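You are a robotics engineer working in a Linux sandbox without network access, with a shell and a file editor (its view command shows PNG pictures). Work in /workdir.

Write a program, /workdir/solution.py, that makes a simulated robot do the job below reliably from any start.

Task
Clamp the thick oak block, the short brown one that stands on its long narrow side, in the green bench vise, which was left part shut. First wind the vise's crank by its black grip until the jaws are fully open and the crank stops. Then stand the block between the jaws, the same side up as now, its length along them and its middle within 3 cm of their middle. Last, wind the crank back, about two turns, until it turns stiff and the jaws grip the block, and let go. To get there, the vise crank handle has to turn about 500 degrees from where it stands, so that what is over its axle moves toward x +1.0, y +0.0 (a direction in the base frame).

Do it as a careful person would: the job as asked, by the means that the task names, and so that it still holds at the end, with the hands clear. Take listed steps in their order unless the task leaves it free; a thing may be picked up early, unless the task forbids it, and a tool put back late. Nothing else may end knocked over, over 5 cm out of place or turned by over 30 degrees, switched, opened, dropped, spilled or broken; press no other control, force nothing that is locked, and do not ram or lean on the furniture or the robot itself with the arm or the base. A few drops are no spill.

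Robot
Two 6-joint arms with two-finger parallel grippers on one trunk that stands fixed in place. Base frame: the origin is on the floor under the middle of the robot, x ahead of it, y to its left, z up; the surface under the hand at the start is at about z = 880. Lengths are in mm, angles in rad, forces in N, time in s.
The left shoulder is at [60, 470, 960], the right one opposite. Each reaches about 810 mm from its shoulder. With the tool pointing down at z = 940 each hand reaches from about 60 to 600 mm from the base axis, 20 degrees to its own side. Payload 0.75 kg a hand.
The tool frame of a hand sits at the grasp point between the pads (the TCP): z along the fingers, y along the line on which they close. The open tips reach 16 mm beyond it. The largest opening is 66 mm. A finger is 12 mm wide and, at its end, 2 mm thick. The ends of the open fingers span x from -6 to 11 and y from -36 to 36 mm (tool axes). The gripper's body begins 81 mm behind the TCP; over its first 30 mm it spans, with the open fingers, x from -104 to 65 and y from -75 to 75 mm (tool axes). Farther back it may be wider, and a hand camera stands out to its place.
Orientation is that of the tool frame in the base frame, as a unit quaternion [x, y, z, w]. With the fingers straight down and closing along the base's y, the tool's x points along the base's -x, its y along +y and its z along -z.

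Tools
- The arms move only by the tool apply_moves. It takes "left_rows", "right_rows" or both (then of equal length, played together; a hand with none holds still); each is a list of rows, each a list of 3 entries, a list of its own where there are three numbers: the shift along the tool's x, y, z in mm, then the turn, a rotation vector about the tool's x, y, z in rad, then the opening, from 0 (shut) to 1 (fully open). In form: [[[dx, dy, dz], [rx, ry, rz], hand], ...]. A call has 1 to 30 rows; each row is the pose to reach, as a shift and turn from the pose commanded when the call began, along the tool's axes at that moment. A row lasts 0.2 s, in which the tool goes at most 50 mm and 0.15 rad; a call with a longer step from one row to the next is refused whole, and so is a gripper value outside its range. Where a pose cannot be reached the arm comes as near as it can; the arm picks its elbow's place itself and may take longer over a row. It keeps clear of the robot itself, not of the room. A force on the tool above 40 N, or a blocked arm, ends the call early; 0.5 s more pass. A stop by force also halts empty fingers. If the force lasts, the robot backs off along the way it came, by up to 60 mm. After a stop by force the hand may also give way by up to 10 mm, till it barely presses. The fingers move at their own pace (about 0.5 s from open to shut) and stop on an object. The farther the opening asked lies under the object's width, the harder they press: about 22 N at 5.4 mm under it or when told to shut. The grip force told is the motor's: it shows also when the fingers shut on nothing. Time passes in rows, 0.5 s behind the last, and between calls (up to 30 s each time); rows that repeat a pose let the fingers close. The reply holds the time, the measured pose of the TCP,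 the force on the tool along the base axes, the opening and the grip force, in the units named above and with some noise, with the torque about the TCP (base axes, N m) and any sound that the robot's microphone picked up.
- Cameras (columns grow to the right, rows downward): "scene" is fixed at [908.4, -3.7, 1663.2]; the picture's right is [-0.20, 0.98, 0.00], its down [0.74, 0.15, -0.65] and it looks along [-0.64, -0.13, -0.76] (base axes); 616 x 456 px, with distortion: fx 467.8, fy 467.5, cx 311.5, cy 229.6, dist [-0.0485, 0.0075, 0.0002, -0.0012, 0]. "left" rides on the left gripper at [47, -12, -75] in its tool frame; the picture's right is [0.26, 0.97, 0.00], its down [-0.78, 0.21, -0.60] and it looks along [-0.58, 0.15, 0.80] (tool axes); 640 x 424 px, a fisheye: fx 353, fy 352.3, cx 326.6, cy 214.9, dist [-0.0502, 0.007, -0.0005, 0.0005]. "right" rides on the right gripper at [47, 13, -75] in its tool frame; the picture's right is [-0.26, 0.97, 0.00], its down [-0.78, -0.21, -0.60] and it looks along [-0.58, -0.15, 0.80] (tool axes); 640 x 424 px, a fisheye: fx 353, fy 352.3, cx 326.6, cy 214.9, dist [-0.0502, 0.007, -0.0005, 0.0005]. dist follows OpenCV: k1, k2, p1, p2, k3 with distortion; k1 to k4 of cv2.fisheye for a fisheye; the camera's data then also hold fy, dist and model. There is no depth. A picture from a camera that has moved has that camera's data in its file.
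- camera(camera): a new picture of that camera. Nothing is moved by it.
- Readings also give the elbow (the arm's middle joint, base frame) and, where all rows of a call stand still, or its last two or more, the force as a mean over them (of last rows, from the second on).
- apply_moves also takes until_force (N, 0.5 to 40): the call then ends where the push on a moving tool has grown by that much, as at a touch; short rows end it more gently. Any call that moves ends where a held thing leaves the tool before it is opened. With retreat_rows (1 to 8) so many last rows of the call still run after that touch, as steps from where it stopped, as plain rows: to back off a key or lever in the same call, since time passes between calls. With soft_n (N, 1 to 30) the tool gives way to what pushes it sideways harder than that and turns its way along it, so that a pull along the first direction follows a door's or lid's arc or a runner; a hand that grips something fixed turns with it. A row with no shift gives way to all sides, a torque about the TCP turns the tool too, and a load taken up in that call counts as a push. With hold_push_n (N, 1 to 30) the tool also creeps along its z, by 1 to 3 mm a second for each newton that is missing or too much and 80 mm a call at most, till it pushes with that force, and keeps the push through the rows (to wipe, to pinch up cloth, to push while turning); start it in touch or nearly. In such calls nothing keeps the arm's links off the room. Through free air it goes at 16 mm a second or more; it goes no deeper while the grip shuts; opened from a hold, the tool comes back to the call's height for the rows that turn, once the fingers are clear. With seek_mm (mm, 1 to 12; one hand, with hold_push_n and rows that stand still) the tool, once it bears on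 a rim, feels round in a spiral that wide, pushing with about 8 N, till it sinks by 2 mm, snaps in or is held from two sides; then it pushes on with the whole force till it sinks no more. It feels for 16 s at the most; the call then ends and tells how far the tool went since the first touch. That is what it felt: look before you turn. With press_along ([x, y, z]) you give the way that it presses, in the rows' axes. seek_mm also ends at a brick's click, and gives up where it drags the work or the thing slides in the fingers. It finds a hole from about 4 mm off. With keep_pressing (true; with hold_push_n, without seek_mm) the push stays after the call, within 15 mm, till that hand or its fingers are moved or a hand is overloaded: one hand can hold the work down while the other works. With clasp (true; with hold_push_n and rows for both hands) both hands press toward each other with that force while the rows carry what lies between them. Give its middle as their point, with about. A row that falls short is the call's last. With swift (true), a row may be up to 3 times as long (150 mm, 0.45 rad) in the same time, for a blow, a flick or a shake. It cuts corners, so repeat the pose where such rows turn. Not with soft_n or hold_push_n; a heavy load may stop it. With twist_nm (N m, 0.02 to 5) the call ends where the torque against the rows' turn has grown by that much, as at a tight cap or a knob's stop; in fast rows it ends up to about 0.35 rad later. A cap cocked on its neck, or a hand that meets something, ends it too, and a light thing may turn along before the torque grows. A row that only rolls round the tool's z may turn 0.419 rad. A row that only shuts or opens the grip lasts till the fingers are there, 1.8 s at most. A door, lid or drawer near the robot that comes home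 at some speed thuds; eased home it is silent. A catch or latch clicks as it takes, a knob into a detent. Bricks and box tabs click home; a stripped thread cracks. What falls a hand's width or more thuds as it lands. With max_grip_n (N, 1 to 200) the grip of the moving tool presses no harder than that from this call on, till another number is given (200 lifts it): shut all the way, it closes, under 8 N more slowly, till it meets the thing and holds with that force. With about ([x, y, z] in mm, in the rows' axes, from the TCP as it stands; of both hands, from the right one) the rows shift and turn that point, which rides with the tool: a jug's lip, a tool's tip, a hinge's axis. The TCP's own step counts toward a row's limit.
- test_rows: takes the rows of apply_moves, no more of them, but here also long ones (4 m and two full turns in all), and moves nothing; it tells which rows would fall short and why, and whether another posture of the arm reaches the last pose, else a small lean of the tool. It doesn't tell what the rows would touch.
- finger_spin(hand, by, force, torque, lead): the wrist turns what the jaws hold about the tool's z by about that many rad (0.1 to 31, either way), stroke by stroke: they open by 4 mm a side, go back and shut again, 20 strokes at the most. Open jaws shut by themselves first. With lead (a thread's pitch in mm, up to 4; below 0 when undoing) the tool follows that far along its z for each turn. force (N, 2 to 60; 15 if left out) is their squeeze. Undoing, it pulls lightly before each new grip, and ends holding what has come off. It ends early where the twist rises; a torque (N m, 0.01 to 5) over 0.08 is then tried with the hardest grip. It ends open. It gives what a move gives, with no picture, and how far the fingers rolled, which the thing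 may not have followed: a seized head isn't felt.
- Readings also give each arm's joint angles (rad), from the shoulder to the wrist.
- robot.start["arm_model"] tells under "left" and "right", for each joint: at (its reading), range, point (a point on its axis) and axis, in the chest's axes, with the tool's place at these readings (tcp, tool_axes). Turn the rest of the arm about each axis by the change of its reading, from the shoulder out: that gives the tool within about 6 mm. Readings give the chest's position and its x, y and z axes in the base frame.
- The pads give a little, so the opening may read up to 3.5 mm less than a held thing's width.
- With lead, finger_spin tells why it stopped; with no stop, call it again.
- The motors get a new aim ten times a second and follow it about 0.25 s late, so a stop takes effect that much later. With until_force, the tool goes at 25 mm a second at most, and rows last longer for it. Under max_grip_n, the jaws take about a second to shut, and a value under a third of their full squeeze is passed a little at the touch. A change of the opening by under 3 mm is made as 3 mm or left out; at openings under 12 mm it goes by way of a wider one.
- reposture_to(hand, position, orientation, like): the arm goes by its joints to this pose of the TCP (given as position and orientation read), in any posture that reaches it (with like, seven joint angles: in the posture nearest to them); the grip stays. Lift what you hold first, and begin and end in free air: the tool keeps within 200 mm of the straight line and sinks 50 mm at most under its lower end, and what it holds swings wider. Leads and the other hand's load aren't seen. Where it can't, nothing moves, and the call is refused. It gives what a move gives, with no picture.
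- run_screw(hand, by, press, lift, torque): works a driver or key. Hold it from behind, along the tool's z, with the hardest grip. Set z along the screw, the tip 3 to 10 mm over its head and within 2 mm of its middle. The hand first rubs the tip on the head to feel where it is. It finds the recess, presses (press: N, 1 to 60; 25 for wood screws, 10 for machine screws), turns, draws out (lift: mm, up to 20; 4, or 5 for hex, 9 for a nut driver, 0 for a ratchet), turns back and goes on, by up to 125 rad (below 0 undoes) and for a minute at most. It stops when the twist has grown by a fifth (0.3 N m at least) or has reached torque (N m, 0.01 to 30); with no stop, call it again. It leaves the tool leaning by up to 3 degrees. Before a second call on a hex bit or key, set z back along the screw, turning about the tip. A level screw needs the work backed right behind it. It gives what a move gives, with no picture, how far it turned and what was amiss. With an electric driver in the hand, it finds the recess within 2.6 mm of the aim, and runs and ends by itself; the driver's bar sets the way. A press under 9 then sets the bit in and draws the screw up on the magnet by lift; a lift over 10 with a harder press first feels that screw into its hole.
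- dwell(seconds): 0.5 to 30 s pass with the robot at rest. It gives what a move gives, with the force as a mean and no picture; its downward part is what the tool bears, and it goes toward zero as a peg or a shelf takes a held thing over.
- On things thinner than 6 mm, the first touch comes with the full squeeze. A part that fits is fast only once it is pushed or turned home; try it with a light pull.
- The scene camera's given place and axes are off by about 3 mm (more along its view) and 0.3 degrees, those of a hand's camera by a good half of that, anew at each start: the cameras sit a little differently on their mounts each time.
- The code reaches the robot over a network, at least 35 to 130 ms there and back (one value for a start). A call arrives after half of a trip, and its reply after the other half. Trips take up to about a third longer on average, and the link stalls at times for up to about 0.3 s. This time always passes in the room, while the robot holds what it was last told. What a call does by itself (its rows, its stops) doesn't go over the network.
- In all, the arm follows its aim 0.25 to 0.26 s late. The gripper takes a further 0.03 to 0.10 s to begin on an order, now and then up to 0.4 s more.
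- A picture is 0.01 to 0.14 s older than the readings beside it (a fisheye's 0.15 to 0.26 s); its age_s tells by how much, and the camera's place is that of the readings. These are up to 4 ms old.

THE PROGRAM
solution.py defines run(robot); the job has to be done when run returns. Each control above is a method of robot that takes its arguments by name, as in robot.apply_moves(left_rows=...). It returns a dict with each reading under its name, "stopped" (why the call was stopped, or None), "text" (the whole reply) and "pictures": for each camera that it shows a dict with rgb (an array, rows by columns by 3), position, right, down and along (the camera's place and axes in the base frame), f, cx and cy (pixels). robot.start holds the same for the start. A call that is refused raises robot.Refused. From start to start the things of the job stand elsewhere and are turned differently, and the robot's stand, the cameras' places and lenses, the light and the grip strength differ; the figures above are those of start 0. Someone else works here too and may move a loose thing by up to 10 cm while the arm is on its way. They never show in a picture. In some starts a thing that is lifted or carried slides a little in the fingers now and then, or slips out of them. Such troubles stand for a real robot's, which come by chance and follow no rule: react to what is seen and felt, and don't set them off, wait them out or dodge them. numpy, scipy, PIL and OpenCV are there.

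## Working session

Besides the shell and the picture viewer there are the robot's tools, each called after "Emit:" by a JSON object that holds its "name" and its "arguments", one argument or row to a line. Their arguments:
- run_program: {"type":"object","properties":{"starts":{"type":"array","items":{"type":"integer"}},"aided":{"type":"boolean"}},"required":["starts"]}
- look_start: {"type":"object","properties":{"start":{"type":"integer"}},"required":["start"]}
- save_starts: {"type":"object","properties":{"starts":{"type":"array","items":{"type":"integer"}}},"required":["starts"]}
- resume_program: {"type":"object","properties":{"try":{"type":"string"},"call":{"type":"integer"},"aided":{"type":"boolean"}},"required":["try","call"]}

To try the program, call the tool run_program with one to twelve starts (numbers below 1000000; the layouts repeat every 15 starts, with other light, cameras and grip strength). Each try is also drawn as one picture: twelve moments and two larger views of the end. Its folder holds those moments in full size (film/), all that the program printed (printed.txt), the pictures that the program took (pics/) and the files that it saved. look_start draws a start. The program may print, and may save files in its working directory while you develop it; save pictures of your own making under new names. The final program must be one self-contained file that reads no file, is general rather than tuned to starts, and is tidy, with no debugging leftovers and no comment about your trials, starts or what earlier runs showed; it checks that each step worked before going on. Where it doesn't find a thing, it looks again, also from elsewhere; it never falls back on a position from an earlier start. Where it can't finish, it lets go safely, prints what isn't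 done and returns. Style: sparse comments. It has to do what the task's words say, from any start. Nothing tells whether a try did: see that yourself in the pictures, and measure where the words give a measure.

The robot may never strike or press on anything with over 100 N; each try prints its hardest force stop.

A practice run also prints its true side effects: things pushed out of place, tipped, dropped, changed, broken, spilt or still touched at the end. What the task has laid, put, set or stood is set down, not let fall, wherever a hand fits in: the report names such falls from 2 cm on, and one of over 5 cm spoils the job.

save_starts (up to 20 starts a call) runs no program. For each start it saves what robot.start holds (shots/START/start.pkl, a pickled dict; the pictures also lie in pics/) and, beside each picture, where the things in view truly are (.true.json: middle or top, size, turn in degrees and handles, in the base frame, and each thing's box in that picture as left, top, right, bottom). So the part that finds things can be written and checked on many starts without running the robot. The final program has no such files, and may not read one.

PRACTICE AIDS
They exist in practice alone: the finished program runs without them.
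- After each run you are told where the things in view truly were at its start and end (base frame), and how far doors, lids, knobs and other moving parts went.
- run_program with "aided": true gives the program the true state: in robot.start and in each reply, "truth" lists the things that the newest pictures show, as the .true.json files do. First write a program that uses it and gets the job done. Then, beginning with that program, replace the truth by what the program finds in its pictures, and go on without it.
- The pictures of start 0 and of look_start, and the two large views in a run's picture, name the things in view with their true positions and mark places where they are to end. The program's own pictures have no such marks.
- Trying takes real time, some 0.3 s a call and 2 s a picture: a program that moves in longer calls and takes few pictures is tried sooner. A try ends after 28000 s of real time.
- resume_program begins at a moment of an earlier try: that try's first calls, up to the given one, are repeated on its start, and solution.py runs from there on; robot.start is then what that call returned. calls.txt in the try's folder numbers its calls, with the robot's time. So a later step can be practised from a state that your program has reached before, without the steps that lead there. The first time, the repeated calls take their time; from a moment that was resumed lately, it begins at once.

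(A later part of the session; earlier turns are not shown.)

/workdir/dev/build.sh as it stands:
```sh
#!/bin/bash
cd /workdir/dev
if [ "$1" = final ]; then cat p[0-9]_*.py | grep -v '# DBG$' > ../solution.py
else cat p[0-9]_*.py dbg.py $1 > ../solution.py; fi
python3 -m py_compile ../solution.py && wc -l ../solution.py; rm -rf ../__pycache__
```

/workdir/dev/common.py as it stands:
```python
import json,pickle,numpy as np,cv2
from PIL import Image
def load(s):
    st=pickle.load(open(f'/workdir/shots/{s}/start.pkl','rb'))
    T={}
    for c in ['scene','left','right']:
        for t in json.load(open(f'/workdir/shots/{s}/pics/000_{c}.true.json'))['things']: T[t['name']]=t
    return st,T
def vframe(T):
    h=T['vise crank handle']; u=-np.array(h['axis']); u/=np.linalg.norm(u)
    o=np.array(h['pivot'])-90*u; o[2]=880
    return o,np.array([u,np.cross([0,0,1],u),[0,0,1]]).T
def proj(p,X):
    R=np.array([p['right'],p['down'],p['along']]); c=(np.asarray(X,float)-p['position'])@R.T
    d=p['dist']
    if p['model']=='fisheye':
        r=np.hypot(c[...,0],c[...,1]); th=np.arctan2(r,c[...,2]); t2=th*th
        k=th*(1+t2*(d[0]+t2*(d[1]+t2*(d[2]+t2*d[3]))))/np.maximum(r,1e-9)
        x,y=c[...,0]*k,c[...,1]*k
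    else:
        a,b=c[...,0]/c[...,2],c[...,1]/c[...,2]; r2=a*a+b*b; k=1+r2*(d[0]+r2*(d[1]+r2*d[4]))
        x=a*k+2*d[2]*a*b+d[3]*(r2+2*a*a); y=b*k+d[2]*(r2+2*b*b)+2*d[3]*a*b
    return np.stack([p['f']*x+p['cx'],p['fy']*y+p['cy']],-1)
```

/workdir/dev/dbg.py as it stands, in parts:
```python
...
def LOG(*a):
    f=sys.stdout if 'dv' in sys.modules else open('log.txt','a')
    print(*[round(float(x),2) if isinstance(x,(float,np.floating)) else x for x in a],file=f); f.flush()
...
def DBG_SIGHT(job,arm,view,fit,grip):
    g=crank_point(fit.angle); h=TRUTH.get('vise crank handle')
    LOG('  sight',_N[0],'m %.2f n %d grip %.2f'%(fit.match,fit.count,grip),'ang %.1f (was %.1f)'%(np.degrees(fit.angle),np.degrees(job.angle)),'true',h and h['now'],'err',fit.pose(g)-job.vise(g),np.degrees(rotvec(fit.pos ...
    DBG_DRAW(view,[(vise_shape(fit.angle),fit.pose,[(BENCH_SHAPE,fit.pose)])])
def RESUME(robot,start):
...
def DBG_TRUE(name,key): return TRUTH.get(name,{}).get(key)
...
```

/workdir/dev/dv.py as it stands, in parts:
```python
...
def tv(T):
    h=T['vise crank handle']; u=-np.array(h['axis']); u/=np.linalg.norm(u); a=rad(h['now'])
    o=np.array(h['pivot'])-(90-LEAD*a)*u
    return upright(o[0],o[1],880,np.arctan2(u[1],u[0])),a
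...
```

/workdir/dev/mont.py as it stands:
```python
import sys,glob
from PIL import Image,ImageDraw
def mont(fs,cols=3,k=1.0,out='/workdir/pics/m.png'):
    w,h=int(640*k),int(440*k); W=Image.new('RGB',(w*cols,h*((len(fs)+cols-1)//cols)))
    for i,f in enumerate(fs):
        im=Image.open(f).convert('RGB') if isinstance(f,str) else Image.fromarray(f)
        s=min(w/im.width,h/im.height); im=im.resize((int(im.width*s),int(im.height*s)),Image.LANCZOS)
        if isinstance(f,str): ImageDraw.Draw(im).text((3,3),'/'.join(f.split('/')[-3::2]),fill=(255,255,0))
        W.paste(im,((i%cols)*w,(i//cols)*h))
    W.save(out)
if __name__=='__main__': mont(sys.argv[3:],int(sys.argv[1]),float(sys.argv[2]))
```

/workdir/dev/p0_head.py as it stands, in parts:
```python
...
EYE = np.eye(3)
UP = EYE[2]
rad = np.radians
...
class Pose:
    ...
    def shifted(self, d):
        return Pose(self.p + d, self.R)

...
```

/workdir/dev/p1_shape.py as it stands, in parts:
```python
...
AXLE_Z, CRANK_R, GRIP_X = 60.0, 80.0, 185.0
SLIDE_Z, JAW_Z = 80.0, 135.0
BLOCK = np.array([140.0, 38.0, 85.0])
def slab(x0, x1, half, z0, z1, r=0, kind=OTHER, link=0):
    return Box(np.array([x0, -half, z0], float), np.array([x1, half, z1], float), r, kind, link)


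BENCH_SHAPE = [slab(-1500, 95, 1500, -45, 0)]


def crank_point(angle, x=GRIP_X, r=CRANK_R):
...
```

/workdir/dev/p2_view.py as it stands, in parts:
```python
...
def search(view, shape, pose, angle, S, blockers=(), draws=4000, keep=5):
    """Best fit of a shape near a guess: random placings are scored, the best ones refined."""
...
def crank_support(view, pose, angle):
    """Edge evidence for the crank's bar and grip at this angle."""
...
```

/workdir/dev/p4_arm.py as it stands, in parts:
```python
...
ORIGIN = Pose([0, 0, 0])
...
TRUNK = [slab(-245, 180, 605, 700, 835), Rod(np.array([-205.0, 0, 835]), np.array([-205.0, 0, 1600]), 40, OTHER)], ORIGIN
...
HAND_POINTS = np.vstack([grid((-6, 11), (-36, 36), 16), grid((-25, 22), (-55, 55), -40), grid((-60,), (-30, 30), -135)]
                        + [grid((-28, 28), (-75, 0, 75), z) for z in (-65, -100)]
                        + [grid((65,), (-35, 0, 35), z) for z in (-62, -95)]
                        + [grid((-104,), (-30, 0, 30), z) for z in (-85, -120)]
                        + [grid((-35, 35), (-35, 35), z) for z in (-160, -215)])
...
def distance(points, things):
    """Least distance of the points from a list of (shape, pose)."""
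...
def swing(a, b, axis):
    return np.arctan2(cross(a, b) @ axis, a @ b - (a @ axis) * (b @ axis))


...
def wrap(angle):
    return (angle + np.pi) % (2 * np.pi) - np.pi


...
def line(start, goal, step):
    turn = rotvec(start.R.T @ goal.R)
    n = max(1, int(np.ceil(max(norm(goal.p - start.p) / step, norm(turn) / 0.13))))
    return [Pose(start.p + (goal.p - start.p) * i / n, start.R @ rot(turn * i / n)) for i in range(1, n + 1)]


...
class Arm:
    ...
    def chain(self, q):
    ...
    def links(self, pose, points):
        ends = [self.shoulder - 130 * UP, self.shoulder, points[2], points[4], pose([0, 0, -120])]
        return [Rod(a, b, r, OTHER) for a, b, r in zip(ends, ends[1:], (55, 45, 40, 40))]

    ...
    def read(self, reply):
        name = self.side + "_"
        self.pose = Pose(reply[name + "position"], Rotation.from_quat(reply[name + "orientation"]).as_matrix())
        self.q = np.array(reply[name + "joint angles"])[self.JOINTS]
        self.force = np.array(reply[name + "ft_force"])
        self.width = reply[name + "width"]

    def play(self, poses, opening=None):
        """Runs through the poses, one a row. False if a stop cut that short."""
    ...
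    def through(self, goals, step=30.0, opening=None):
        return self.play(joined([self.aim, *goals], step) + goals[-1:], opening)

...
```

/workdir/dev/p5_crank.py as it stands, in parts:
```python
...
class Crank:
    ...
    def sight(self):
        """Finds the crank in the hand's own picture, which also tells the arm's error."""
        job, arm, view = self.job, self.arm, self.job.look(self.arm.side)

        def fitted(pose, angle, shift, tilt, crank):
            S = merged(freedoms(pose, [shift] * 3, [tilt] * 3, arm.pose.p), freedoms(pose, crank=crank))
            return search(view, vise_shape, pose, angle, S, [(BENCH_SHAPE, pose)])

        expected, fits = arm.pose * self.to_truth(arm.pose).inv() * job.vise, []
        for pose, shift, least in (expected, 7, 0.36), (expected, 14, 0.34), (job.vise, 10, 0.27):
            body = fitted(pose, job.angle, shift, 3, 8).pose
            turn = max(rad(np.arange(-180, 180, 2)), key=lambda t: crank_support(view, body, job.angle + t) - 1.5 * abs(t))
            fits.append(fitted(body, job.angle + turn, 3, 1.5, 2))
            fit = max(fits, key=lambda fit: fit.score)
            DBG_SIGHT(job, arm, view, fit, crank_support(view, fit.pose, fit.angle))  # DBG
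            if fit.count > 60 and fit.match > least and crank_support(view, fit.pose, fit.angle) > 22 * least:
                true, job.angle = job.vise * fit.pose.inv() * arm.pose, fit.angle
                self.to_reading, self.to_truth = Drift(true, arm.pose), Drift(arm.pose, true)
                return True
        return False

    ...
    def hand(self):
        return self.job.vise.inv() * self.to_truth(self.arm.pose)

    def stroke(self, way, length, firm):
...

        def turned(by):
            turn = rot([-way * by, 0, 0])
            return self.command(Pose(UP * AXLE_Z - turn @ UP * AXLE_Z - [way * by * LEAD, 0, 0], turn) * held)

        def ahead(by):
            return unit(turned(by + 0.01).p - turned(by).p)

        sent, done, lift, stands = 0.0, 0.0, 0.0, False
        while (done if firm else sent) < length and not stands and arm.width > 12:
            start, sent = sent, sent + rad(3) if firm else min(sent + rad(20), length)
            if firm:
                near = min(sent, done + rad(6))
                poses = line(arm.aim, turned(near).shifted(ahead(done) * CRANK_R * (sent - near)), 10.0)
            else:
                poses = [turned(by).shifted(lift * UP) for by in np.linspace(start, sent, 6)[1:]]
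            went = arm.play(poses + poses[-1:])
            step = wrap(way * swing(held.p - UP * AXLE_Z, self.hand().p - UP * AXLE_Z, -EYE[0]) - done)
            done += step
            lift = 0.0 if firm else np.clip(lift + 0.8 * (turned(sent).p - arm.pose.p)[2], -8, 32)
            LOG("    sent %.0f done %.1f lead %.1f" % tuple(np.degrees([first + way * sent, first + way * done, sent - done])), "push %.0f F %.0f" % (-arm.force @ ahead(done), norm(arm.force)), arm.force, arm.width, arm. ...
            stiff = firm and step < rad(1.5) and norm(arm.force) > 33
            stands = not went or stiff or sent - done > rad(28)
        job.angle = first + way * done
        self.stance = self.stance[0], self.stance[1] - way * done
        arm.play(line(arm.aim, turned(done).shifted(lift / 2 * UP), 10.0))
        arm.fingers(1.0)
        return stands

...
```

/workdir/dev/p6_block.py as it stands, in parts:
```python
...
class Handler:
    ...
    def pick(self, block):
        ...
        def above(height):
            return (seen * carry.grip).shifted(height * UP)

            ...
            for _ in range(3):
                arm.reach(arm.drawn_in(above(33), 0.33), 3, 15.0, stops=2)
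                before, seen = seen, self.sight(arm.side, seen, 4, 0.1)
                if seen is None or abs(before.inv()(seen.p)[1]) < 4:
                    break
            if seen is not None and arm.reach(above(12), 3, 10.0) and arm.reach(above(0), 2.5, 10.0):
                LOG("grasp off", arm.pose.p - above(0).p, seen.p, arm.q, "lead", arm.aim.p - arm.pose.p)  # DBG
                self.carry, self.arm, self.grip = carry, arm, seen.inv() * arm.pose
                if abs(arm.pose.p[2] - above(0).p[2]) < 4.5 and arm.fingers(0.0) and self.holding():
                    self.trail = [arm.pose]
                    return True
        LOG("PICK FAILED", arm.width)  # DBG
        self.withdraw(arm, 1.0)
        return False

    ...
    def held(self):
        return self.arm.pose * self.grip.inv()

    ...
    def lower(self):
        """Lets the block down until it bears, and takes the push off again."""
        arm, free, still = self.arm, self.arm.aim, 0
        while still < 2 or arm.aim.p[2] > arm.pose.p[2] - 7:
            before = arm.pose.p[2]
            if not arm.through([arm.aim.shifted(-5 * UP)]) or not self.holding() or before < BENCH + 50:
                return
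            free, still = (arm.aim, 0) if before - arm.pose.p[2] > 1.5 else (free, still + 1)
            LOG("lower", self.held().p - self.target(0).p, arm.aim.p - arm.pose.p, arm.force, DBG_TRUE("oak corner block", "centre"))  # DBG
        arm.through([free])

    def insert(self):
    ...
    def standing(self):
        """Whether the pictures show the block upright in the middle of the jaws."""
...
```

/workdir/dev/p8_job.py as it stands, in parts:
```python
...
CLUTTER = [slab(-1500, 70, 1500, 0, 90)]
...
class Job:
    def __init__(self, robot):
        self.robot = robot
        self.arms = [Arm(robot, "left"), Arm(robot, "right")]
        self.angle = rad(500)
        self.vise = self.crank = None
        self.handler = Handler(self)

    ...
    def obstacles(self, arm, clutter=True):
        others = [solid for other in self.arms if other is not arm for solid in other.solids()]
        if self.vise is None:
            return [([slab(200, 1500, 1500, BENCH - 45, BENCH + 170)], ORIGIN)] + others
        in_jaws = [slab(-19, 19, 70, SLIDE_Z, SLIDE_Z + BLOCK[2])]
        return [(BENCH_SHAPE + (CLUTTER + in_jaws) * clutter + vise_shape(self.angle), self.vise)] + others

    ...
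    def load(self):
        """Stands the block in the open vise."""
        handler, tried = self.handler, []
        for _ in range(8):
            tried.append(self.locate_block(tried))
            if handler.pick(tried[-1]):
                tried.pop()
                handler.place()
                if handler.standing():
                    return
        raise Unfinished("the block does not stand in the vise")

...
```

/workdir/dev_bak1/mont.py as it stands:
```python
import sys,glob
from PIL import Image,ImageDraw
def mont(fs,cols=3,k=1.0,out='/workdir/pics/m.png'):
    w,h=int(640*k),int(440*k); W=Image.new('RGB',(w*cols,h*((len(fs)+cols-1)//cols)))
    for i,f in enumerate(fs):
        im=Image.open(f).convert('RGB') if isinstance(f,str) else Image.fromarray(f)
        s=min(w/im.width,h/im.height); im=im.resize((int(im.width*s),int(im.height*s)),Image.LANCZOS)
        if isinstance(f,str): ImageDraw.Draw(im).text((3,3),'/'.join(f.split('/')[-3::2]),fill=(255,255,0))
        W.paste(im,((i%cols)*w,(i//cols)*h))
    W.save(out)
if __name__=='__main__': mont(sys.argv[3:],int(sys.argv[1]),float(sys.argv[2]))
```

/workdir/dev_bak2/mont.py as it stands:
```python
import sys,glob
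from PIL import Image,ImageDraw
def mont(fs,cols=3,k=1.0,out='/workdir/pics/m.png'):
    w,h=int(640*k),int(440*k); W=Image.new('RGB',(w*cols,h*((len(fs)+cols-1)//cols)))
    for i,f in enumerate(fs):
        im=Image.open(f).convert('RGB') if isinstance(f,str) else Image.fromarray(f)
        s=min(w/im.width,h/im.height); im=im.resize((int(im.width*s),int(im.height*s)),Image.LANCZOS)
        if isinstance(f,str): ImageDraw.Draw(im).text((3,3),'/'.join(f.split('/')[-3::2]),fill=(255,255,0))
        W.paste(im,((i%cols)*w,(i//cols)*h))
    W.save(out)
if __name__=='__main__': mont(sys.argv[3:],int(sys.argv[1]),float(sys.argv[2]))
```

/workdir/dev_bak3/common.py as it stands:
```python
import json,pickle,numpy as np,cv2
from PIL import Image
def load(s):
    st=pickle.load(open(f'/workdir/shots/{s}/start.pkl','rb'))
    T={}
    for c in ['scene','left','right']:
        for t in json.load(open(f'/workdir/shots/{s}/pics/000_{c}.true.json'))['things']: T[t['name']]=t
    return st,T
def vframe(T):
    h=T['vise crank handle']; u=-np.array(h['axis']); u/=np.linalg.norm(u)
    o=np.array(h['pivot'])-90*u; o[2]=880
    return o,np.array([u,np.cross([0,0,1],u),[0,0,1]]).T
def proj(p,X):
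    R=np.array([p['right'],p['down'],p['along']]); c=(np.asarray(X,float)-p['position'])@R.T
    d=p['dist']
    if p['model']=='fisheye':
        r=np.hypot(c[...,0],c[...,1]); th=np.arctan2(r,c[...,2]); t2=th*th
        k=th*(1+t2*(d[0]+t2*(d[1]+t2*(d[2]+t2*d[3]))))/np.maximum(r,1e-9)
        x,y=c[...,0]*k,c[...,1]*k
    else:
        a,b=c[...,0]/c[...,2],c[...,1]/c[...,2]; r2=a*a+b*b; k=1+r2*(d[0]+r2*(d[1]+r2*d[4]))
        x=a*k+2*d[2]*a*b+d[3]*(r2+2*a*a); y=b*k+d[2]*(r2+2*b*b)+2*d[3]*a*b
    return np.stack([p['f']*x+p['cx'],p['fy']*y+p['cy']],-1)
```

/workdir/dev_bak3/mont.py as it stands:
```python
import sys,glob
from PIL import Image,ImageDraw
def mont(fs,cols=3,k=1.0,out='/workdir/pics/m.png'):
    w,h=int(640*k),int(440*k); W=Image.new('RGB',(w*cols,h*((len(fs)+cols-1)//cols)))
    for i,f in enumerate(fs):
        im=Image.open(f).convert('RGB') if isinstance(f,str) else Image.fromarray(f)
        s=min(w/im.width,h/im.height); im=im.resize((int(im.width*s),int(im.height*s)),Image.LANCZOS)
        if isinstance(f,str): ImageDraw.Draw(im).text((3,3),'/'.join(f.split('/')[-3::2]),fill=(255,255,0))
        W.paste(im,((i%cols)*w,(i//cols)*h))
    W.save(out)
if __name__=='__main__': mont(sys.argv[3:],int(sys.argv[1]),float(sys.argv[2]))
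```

```bash
cd /workdir/dev; cat > t21.py <<'EOF'
from dv import *
class Rb: pass
np.set_printoptions(precision=2)
run,s=sys.argv[1],int(sys.argv[2]); st,T=load(s); V,a=tv(T); rb=Rb(); rb.start=st; j=Job(rb)
R=pickle.load(open('/workdir/runs/%s/rec.pkl'%run,'rb'))
for i,r in enumerate(R):
    if r['stopped']:
        for k in range(i-4,i+2):
            r=R[k]; arm=j.arms[r['side']=='right']; P=Pose(*r['pose']); hand=P(HAND_POINTS); pose,points,_=arm.chain(r['q'])
            print(k,'%.0f'%r['clock'],P.p,'q',r['q'],'qa-q',r['qa']-r['q'],'f',r['f'],r['t'],'trunk %.0f self %.0f bench %.0f'%(distance(hand,[TRUNK]),distance(hand,[(arm.links(pose,points)[:2],ORIGIN)]),distance(hand,[(BENCH_SHAPE,V)])),'wrist',points[4],bool(r['stopped']))
        print()
print(j.arms[0].limits)
EOF
python3 t21.py 012_start4 4; python3 t21.py 012_start11 11; grep -n -B3 -A3 -i 'stop' /workdir/runs/012_start4/calls.txt | cut -c1-300 | head -20; ls /workdir/runs/012_start4/film | head -20
```

```text
41 108 [329.1 303.8 891.6] q [ 0.93 -0.05  2.79  0.94 -0.81 -1.3 ] qa-q [-0.   -0.01 -0.   -0.    0.   -0.01] f [-0.1 -7.8 -1.4] [-0.21, -0.37, 0.37] trunk 43 self 74 bench 67 wrist [156.97 339.93 985.93] False
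42 110 [315.2 292.2 871.1] q [ 0.82 -0.09  2.79  0.69 -0.53 -0.94] qa-q [-0.   -0.02 -0.   -0.01  0.    0.01] f [ 2.9 -6.2 -2.4] [0.02, -0.28, 0.21] trunk 41 self 74 bench 68 wrist [169.45 352.86 993.09] False
43 112 [299.3 279.4 858.2] q [ 0.69 -0.1   2.79  0.07 -0.36 -0.17] qa-q [ 0.01 -0.02 -0.   -0.02 -0.02  0.01] f [ 13.2  -4.  -14.8] [0.05, 0.01, 0.24] trunk 34 self 74 bench 69 wrist [183.99 367.98 994.63] False
44 114 [278.6 260.2 852.9] q [ 0.6  -0.07  2.79 -0.64 -0.44  0.69] qa-q [ 0.   -0.03 -0.   -0.02 -0.04 -0.01] f [ 14.3 -12.  -14.4] [0.61, 0.7, 0.37] trunk 26 self 74 bench 69 wrist [194.11 378.73 989.24] False
45 115 [268.3 250.6 855.8] q [ 0.58 -0.06  2.79 -0.8  -0.51  0.88] qa-q [-0.   -0.   -0.   -0.01  0.    0.01] f [-4.1  4.2  0.5] [-0.35, -0.21, -0.26] trunk 28 self 73 bench 70 wrist [195.98 381.19 988.1 ] True
46 116 [268.8 251.4 855.6] q [ 0.58 -0.06  2.79 -0.78 -0.51  0.85] qa-q [-0.01 -0.02 -0.01 -0.01 -0.04 -0.  ] f [ 0.1 -6.8 -9.7] [0.42, 0.19, 0.26] trunk 28 self 72 bench 71 wrist [194.79 381.39 987.62] False

[[-3.05  3.05]
 [-1.82  1.22]
 [ 0.03  3.11]
 [-3.05  3.05]
 [-1.83  2.2 ]
 [-3.05  3.05]]
27 74 [324.  300.9 895.7] q [ 0.5  -0.23  2.51  0.28  0.38 -0.64] qa-q [-0.    0.    0.01 -0.01 -0.    0.02] f [ 0.3 -0.5  5. ] [-0.06, 0.43, -0.21] trunk 101 self 129 bench 68 wrist [ 250.74  365.17 1070.5 ] False
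28 76 [309.5 289.3 875.6] q [ 0.34 -0.1   2.5   0.92  0.59 -1.22] qa-q [-0.01  0.01  0.   -0.01  0.    0.  ] f [-3.3 -5.6  1.8] [0.31, -0.33, 0.12] trunk 87 self 128 bench 70 wrist [ 279.61  393.69 1043.14] False
29 78 [289.2 272.1 859.2] q [ 0.23  0.09  2.48  1.18  0.86 -1.43] qa-q [-0.02  0.02  0.   -0.02 -0.01 -0.  ] f [-9.2 -6.8 17.5] [0.39, -0.27, 0.1] trunk 73 self 129 bench 73 wrist [ 300.84  412.75 1000.19] False
30 80 [269.2 254.1 854.4] q [ 0.18  0.3   2.46  1.31  1.13 -1.52] qa-q [-0.01  0.05  0.   -0.03 -0.03  0.  ] f [-12.1   0.5  37.4] [0.49, -0.37, 0.1] trunk 55 self 134 bench 41 wrist [311.94 423.8  950.85] False
31 81 [257.9 243.6 855.8] q [ 0.17  0.43  2.44  1.36  1.3  -1.54] qa-q [ 0. -0.  0.  0. -0.  0.] f [5.4 0.3 0. ] [-0.42, 0.22, 0.09] trunk 44 self 139 bench 33 wrist [314.63 425.15 917.26] True
32 82 [259.5 245.2 855.3] q [ 0.17  0.41  2.45  1.36  1.27 -1.54] qa-q [-0.    0.04  0.01 -0.02 -0.02  0.02] f [ 8.2 -0.1 22.9] [-0.63, 0.06, -0.14] trunk 46 self 137 bench 33 wrist [313.75 425.31 922.2 ] False

[[-3.05  3.05]
 [-1.82  1.22]
 [ 0.03  3.11]
 [-3.05  3.05]
 [-1.83  2.2 ]
 [-3.05  3.05]]
00_0s.png
01_771s.png
02_1036s.png
03_1221s.png
04_1317s.png
05_1451s.png
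06_1505s.png
07_1615s.png
08_1645s.png
09_1677s.png
10_1691s.png
11_1764s.png
```

```bash
cd /workdir/runs/012_start11; python3 /workdir/dev/mont.py 3 0.9 o030_left.jpg o033_left.jpg o034_left.jpg o036_left.jpg o038_left.jpg o002_left.jpg; grep -E '^    sent|take|REPLY' ../012_start3/log.txt | cut -c1-130 | head -90
```

```text
  take 502.15 80 -20.0 off [0.7 0.7 2.2] [ 1.   0.8  1.6 -0.7 -0.8  0.2]
    sent 482 done 491.3 lead 9.1 push 15 F 31 [ 17.  -25.2  -5.7] 19.4 [  6.5   0.4 -11.2] 8.94 489.0
    sent 462 done 472.6 lead 10.5 push 10 F 23 [  9.9 -19.   -7.3] 19.4 [  2.7   0.6 -23.4] 20.53 470.1
    sent 442 done 452.3 lead 10.2 push 10 F 12 [ 0.6 -6.  -9.9] 19.6 [ -2.7   1.2 -34.7] 31.83 449.7
    sent 422 done 432.3 lead 10.1 push 13 F 18 [ -7.6  12.4 -11. ] 19.6 [ -7.1   0.7 -44.3] 32.0 429.3
    sent 402 done 406.6 lead 4.5 push 15 F 27 [-14.6  21.2  -7.6] 19.8 [ -5.5   0.7 -36. ] 32.0 403.3
    sent 382 done 381.2 lead -1.0 push 14 F 26 [-13.8  20.9  -5.3] 19.0 [  0.6   1.2 -31.5] 31.61 376.4
  take 383.62 80 -96.15 off [-0.  -0.2 -1.6] [ 1.   0.6  1.6 -0.6 -0.7 -1.2]
    sent 364 done 366.0 lead 2.4 push 9 F 16 [-9.2 12.   3.8] 19.2 [-3.3  0.1 -0.1] 0.07 366.1
    sent 344 done 345.4 lead 1.8 push 12 F 18 [-11.4  13.    5.3] 19.2 [-2.6  0.3  0.1] -0.07 345.6
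    sent 324 done 325.2 lead 1.6 push 14 F 18 [-12.3  11.8   6. ] 19.2 [-2.6  0.7  0.2] -0.19 325.4
    sent 304 done 302.6 lead -1.0 push 9 F 13 [-5.5  8.9  6.9] 19.2 [-0.8  1.1 -1.9] 1.51 303.8
    sent 284 done 281.2 lead -2.4 push 10 F 28 [-19.1  19.3   6.5] 19.2 [-0.5  1.5 -5. ] 4.26 283.0
    sent 272 done 270.4 lead -2.1 push 6 F 26 [-17.3  17.9   6.3] 19.2 [-1.1  1.5 -7.2] 6.59 272.2
left REPLY ['stopped in row 4 (left hand): the force on the tool passed its limit at 40 N (the readings are from after the stop); 
  take 273.79 70 -105.61 off [-0.5  0.1 -1.1] [ 0.9  0.9  1.3 -0.5 -0.8 -1.4]
    sent 254 done 254.1 lead 0.3 push 2 F 14 [  9.  -10.9  -0.3] 19.2 [1.1 0.2 0.1] -0.07 252.8
    sent 234 done 233.6 lead -0.2 push 4 F 12 [ 7.5 -9.6 -0.2] 19.2 [ 1.5  0.2 -1.5] 1.17 232.2
    sent 214 done 214.2 lead 0.4 push 7 F 14 [  8.5 -11.7   0.1] 19.2 [ 2.   0.2 -3.1] 2.72 212.4
    sent 194 done 194.9 lead 1.1 push 11 F 20 [ 11.2 -16.7  -1.2] 19.2 [ 2.2  0.7 -5.3] 4.75 193.0
    sent 174 done 175.5 lead 1.7 push 9 F 19 [  9.1 -16.3  -0.7] 19.2 [ 1.9  1.1 -8.6] 7.82 173.0
    sent 154 done 156.8 lead 3.0 push 11 F 21 [ 10.6 -17.8  -2.2] 19.2 [  2.2   1.2 -13.1] 12.04 153.6
  take 154.58 80 -21.84 off [-0.5 -0.3 -0.1] [ 1.   0.8  1.6 -0.7 -0.8  0.1]
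    sent 135 done 139.4 lead 4.9 push 10 F 18 [  8.7 -15.1  -5.2] 18.8 [ 4.6  0.2 -5.4] 4.34 138.4
    sent 115 done 120.1 lead 5.5 push 12 F 22 [  9.7 -17.9  -7.6] 17.5 [  1.4   0.5 -12.7] 11.05 118.4
    sent 95 done 99.4 lead 4.8 push 10 F 15 [  3.6 -10.9  -9.7] 17.5 [ -2.6   0.6 -18.5] 16.98 97.5
    sent 75 done 79.6 lead 5.1 push 9 F 10 [-1.4 -2.8 -9.3] 17.5 [ -5.7   0.5 -23.4] 22.1 77.5
    sent 55 done 59.2 lead 4.6 push 13 F 16 [-9.   8.9 -9.5] 17.5 [ -7.4   0.5 -25.6] 24.88 56.5
    sent 35 done 34.1 lead -0.5 push 12 F 13 [-8.7  5.4 -8.7] 16.5 [ -2.6   1.1 -20.5] 21.36 29.2
  take 28.62 80 -34.11 off [-1.2  0.8 -0.5] [ 1.   0.5  1.6 -1.  -0.6  0.2]
    sent 26 done 28.7 lead 3.0 push 2 F 2 [-2.3 -0.3  0.6] 19.8 [-3.8  0.1 -1.8] 0.0 29.0
    sent 23 done 27.3 lead 4.6 push 8 F 11 [-9.7  5.7  0.1] 19.8 [-6.   0.4 -2.4] 0.0 27.4
    sent 20 done 25.0 lead 5.4 push 10 F 13 [-10.5   8.2  -1.6] 19.8 [-6.9  0.4 -3.1] 0.0 25.2
    sent 17 done 22.3 lead 5.7 push 12 F 16 [-12.7  10.2  -0.9] 19.8 [-7.3  0.2 -3.3] 0.0 22.5
    sent 14 done 19.8 lead 6.2 push 13 F 18 [-13.4  12.   -1.1] 19.8 [-8.   0.4 -3.4] 0.0 20.1
    sent 11 done 16.9 lead 6.3 push 15 F 21 [-15.8  13.8  -1.3] 19.8 [-8.2  0.4 -3.3] 0.0 17.0
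    sent 8 done 14.0 lead 6.4 push 15 F 21 [-15.5  14.4  -1. ] 19.8 [-8.5  0.1 -3. ] 0.0 14.1
    sent 5 done 10.6 lead 6.0 push 17 F 25 [-17.1  18.   -0.8] 19.8 [-8.1  0.4 -2.5] 0.0 10.6
    sent 2 done 7.3 lead 5.7 push 17 F 27 [-17.7  19.8  -1. ] 19.8 [-7.7  0.3 -2.3] 0.0 7.3
    sent -1 done 4.0 lead 5.4 push 17 F 27 [-17.6  20.   -0.7] 19.8 [-7.4  0.6 -1.8] 0.0 4.0
    sent -4 done 0.6 lead 4.9 push 18 F 26 [-18.2  18.   -1.4] 19.8 [-6.9  0.6 -1.7] 0.0 0.5
    sent -7 done -0.2 lead 7.2 push 23 F 35 [-23.1  26.8  -0.4] 19.8 [-10.1   0.1  -1.4] 0.0 -0.0
  take 0.31 80 30.01 off [-0.3  0.7  0.3] [ 0.9  0.6  1.3 -1.4 -0.8  1.7]
    sent 20 done 17.4 lead 2.9 push 12 F 16 [10.6 -8.8  7.8] 19.2 [ 4.  -0.2  0.9] -0.72 17.6
    sent 40 done 40.9 lead -0.6 push 7 F 7 [4.4 0.5 6. ] 18.8 [ 0.3 -1.  -0.7] 0.41 41.7
    sent 60 done 60.4 lead -0.1 push 6 F 12 [  5.  -10.4   4.3] 18.6 [ 1.7 -0.4 -1.6] 1.35 62.1
    sent 80 done 79.2 lead 1.1 push 7 F 16 [  7.5 -13.    5.9] 18.6 [ 3.9 -0.2 -0.5] 0.64 81.4
    sent 100 done 98.9 lead 1.4 push 6 F 9 [ 2.9 -4.9  7. ] 18.4 [4.6 0.2 2. ] -1.5 100.7
    sent 120 done 119.0 lead 1.3 push 10 F 11 [-1.4  1.2 10.8] 18.4 [4.3 0.5 5.8] -4.96 120.2
  take 129.96 70 30.96 off [1.6 1.5 0.5] [ 0.9  0.8  1.5 -1.3 -0.8  1.5]
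    sent 150 done 149.3 lead 0.6 push 4 F 8 [0.3 1.4 8.1] 19.2 [-0.1  0.1  1.4] -1.14 150.3
    sent 170 done 169.1 lead 0.8 push 9 F 16 [-6.7 10.  10.4] 19.2 [-0.7 -0.   3.5] -3.06 169.4
    sent 190 done 189.6 lead 0.3 push 8 F 23 [-10.3  15.7  13.4] 19.2 [-0.9  0.2  6.2] -5.59 188.9
    sent 210 done 210.3 lead -0.3 push 4 F 29 [-13.3  20.3  15.2] 19.2 [-1.1  0.1  8.5] -7.89 208.3
    sent 230 done 226.5 lead 3.4 push 2 F 34 [-17.5  24.7  14.9] 18.8 [-3.9 -0.4  5.2] -5.73 222.9
    sent 250 done 239.2 lead 10.8 push 1 F 32 [-18.5  23.8  10.7] 17.7 [-6.3 -0.2 -7.8] 5.12 234.3
  take 224.46 70 0.79 off [ 0.9 -0.1  1.2] [ 0.8  0.9  1.1 -1.5 -0.7  1.3]
    sent 244 done 234.5 lead 10.0 push -6 F 7 [ 5.5 -1.2  3.4] 17.5 [ -5.1  -0.2 -13.4] 10.69 237.8
    sent 264 done 244.1 lead 20.4 push 4 F 20 [ 10.5 -13.6  -9.8] 16.5 [ -4.6   0.1 -39.6] 32.0 246.7
left REPLY ['stopped in row 4 (left hand): the force on the tool passed its limit at 40 N (the readings are from after the stop); 
    sent 284 done 250.1 lead 34.3 push 2 F 6 [-6.   0.6 -0.2] 16.7 [0. 0. 0.] 32.0 252.6
  take 259.96 70 -35.74 off [-0.5 -0.4  0.6] [ 0.8  0.8  1.2 -1.3 -0.5  0.5]
    sent 280 done 265.4 lead 14.5 push 7 F 27 [ 16.6 -19.4  -9. ] 18.1 [  2.3  -0.  -20.4] 16.3 266.8
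left REPLY ['stopped in row 3 (left hand): the force on the tool passed its limit at 40 N (the readings are from after the stop); 
    sent 300 done 275.6 lead 24.4 push 0 F 4 [-3.6  0.6 -0.3] 18.2 [0. 0. 0.] 32.0 276.7
  take 277.92 80 7.33 off [ 0.1 -0.4 -0.4] [ 0.8  0.9  1.  -1.4 -0.8  1.4]
left REPLY ['stopped in row 6 (left hand): the force on the tool passed its limit at 40 N (the readings are from after the stop); 
    sent 298 done 281.7 lead 16.3 push -1 F 6 [-5.3  3.3 -0.3] 18.2 [0. 0. 0.] 17.04 281.5
  take 285.72 80 -15.18 off [-3.2 -0.9  1.9] [ 0.8  0.9  1.1 -1.4 -0.8  1. ]
    sent 306 done 296.3 lead 9.4 push 14 F 32 [ 22.1 -23.4  -4.1] 19.6 [  6.9   0.6 -10.8] 8.63 296.1
    sent 326 done 319.0 lead 6.7 push 21 F 37 [ 23.8 -28.4  -4.9] 19.6 [  8.1   0.8 -13.2] 12.26 318.0
    sent 346 done 339.6 lead 6.1 push 19 F 30 [ 18.8 -22.7  -5.3] 19.6 [  8.6   0.9 -12.7] 12.63 338.7
    sent 366 done 359.4 lead 6.3 push 16 F 26 [ 16.2 -20.2  -4.3] 19.8 [ 8.5  0.9 -9.4] 10.02 358.8
    sent 386 done 378.9 lead 6.9 push 10 F 20 [ 11.8 -16.6  -2.2] 19.6 [ 7.4  0.7 -3.4] 4.74 379.0
    sent 391 done 384.2 lead 6.4 push 6 F 14 [  6.6 -12.7   1.2] 19.6 [6.1 1.2 2.3] -0.88 384.1
  take 384.79 80 35.83 off [1.1 1.4 0.6] [ 0.9  0.6  1.4 -1.3 -0.8  1.7]
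    sent 405 done 402.4 lead 2.4 push 6 F 13 [  7.4 -11.    0.6] 19.8 [ 2.6 -0.3  2.4] -1.9 402.7
    sent 425 done 421.8 lead 3.0 push 4 F 16 [  8.4 -13.3  -0.1] 19.8 [ 2.7 -0.5  5.3] -4.64 422.9
    sent 445 done 438.7 lead 6.1 push 5 F 11 [ 3.2 -9.   4.7] 19.8 [ 3.3 -0.1 12.8] -8.0 440.4
    sent 465 done 460.2 lead 4.6 push 7 F 9 [-2.5  5.5  6.3] 19.8 [ 2.6 -0.3 15. ] -8.0 461.8
    sent 485 done 480.3 lead 4.5 push 11 F 14 [-4.1  9.5 10.1] 19.8 [ 1.2  0.4 15.9] -8.0 481.3
    sent 505 done 502.6 lead 2.2 push 14 F 24 [-9.7 19.1 10.7] 19.8 [ 0.8  0.3 14. ] -8.0 502.5
  take 503.54 70 37.4 off [1.6 1.1 0.2] [ 0.9  0.9  1.4 -1.3 -0.9  1.6]
    sent 524 done 519.3 lead 4.2 push 13 F 23 [-12.8  18.4   3.3] 18.6 [-5.5  0.4  2.3] -1.83 520.0
    sent 544 done 539.7 lead 3.8 push 11 F 17 [-10.5  12.4   4.2] 18.4 [-5.3  0.2  2.7] -2.56 539.7
    sent 564 done 559.9 lead 3.6 push 12 F 22 [-13.8  16.5   4.9] 18.4 [-5.2  0.4  1.9] -2.0 558.9
    sent 584 done 580.4 lead 3.2 push 6 F 18 [-10.1  15.    2.9] 18.4 [-4.1  0.3  0. ] -0.44 578.2
    sent 604 done 598.2 lead 5.4 push 4 F 20 [-12.1  15.9   3.1] 18.2 [-3.8  0.4 -6. ] 4.72 594.9
    sent 624 done 615.4 lead 8.1 push 4 F 4 [-1.8  2.  -3.4] 18.1 [ -0.8   1.  -16.2] 13.9 611.3
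  take 605.82 70 -30.45 off [ 0.4 -1.1  1.3] [ 0.9  0.9  1.2 -1.3 -0.6  0.6]
```

View /workdir/pics/m.png

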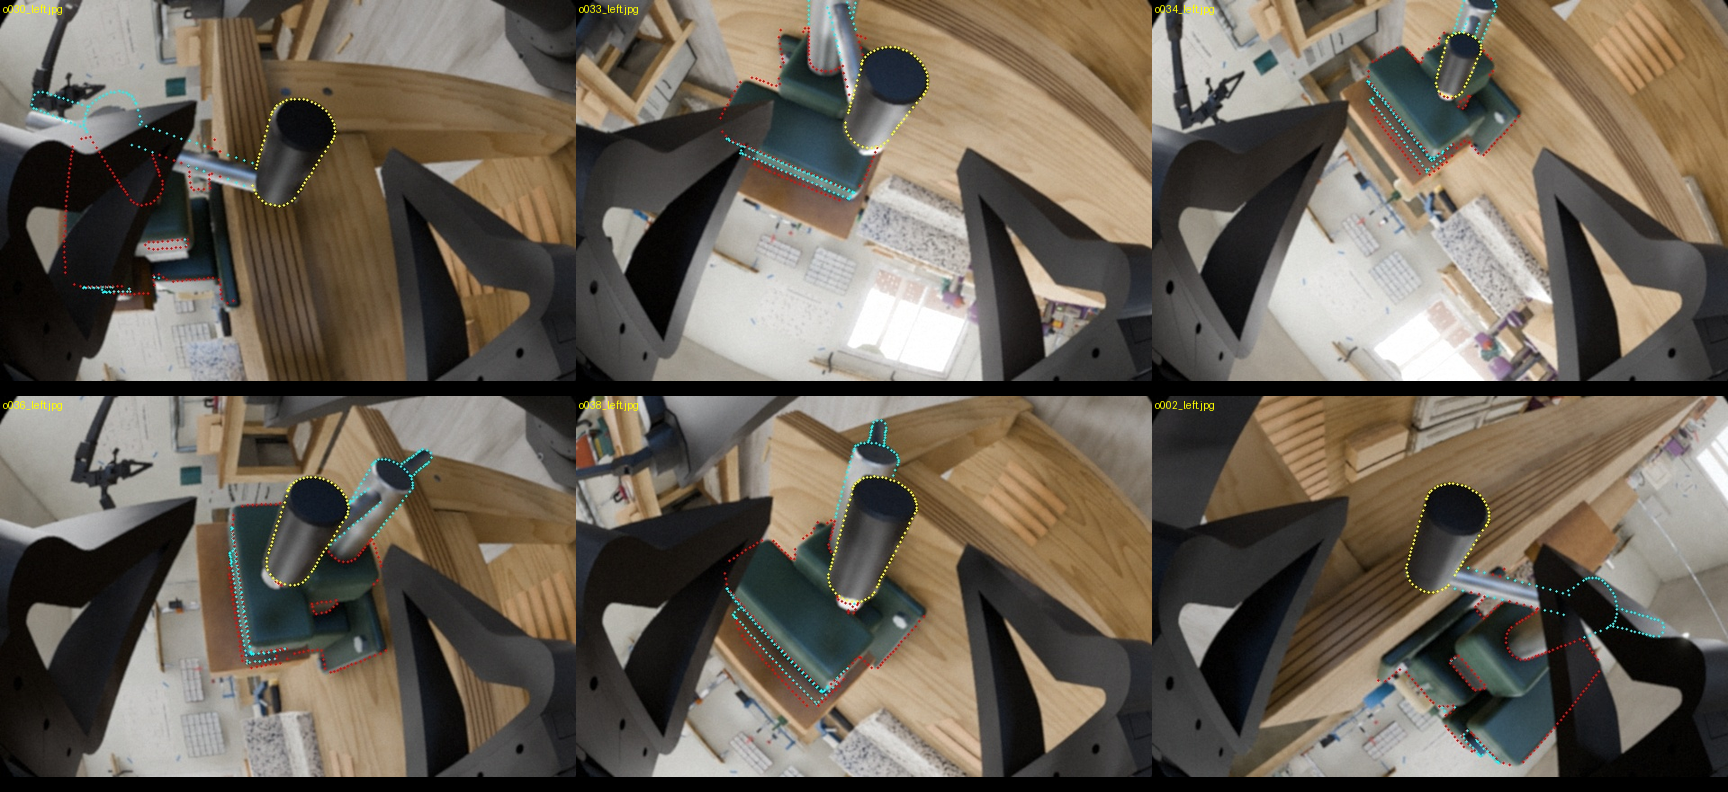

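```bash
cd /workdir/dev; cat > ed.py <<'EOF'
def sub(f,a,b):
    s=open(f).read(); assert s.count(a)==1,(f,a,s.count(a)); open(f,'w').write(s.replace(a,b))
def between(f,a,b,new):
    s=open(f).read(); i=s.index(a); j=s.index(b,i) if b else len(s); open(f,'w').write(s[:i]+new+s[j:])
EOF
python3 - <<'EOF'
from ed import *
sub('p5_crank.py','return search(view, vise_shape, pose, angle, S, [(BENCH_SHAPE, pose)])','return search(view, vise_shape, pose, angle, S, [(BENCH_SHAPE + IN_JAWS * job.loaded, pose)])')
sub('p1_shape.py','''BENCH_SHAPE = [slab(-1500, 95, 1500, -45, 0)]
''','''BENCH_SHAPE = [slab(-1500, 95, 1500, -45, 0)]
IN_JAWS = [slab(-22, 16, BLOCK[0] / 2, SLIDE_Z, SLIDE_Z + BLOCK[2])]
''')
sub('p8_job.py','''        in_jaws = [slab(-19, 19, 70, SLIDE_Z, SLIDE_Z + BLOCK[2])]
''','')
sub('p8_job.py','(CLUTTER + in_jaws)','(CLUTTER + IN_JAWS)')
sub('p8_job.py','''        self.angle = rad(500)
''','''        self.angle, self.loaded = rad(500), False
''')
sub('p8_job.py','''                if handler.standing():
                    return
''','''                self.loaded = handler.standing()
                if self.loaded:
                    return
''')
sub('p5_crank.py','''            if fit.count > 60 and fit.match > least and crank_support(view, fit.pose, fit.angle) > 22 * least:
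''','''            crank = crank_support(view, fit.pose, fit.angle)
            if fit.count > 60 and crank > 6 and fit.match + min(crank, 20) / 150 > least:
''')
sub('p5_crank.py','(expected, 7, 0.36), (expected, 14, 0.34), (job.vise, 10, 0.27)','(expected, 7, 0.46), (expected, 14, 0.43), (job.vise, 10, 0.33)')
between('p5_crank.py','        sent, done, lift, stands','            LOG("    sent','''        sent, done, lift, miss, stands = 0.0, 0.0, 0.0, np.zeros(3), False
        while (done if firm else sent) < length and not stands and arm.width > 12:
            start, sent = sent, sent + rad(3) if firm else min(sent + rad(20), length)
            if firm:
                near = min(sent, done + rad(6))
                poses = line(arm.aim, turned(near).shifted(miss + ahead(done) * CRANK_R * (sent - near)), 10.0)
            else:
                rows = max(5, int(np.abs(arm.near(turned(sent)) - arm.near(turned(start))).max() / 0.08))
                poses = [turned(by).shifted(miss + lift * UP) for by in np.linspace(start, sent, rows + 1)[1:]]
            went = arm.play(poses + poses[-1:])
            step = wrap(way * swing(held.p - UP * AXLE_Z, self.hand().p - UP * AXLE_Z, -EYE[0]) - done)
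            done += step
            miss = 0.7 * (arm.pose.p - turned(done).p)
            lift = 0.0 if firm else np.clip(lift + 0.8 * (turned(sent).p - turned(done).p)[2], -8, 32)
''')
sub('p5_crank.py','arm.pose.p - arm.aim.p, lift, DBG_TRUE','arm.pose.p - arm.aim.p, lift, miss, DBG_TRUE')
sub('p5_crank.py','turned(done).shifted(lift / 2 * UP)','turned(done).shifted(miss + lift / 2 * UP)')
sub('p6_block.py','''        arm.through([free])
''','''        arm.through([free.shifted(min(arm.pose.p[2] + 6 - free.p[2], 0) * UP)], 5.0)
''')
sub('p6_block.py','above(0).p[2]) < 4.5','above(0).p[2]) < 6')
EOF
sed -i "s/\[(BENCH_SHAPE,fit.pose)\])\])/[(BENCH_SHAPE+IN_JAWS*job.loaded,fit.pose)])])/" dbg.py; ./build.sh
```

```text
1467 ../solution.py
```

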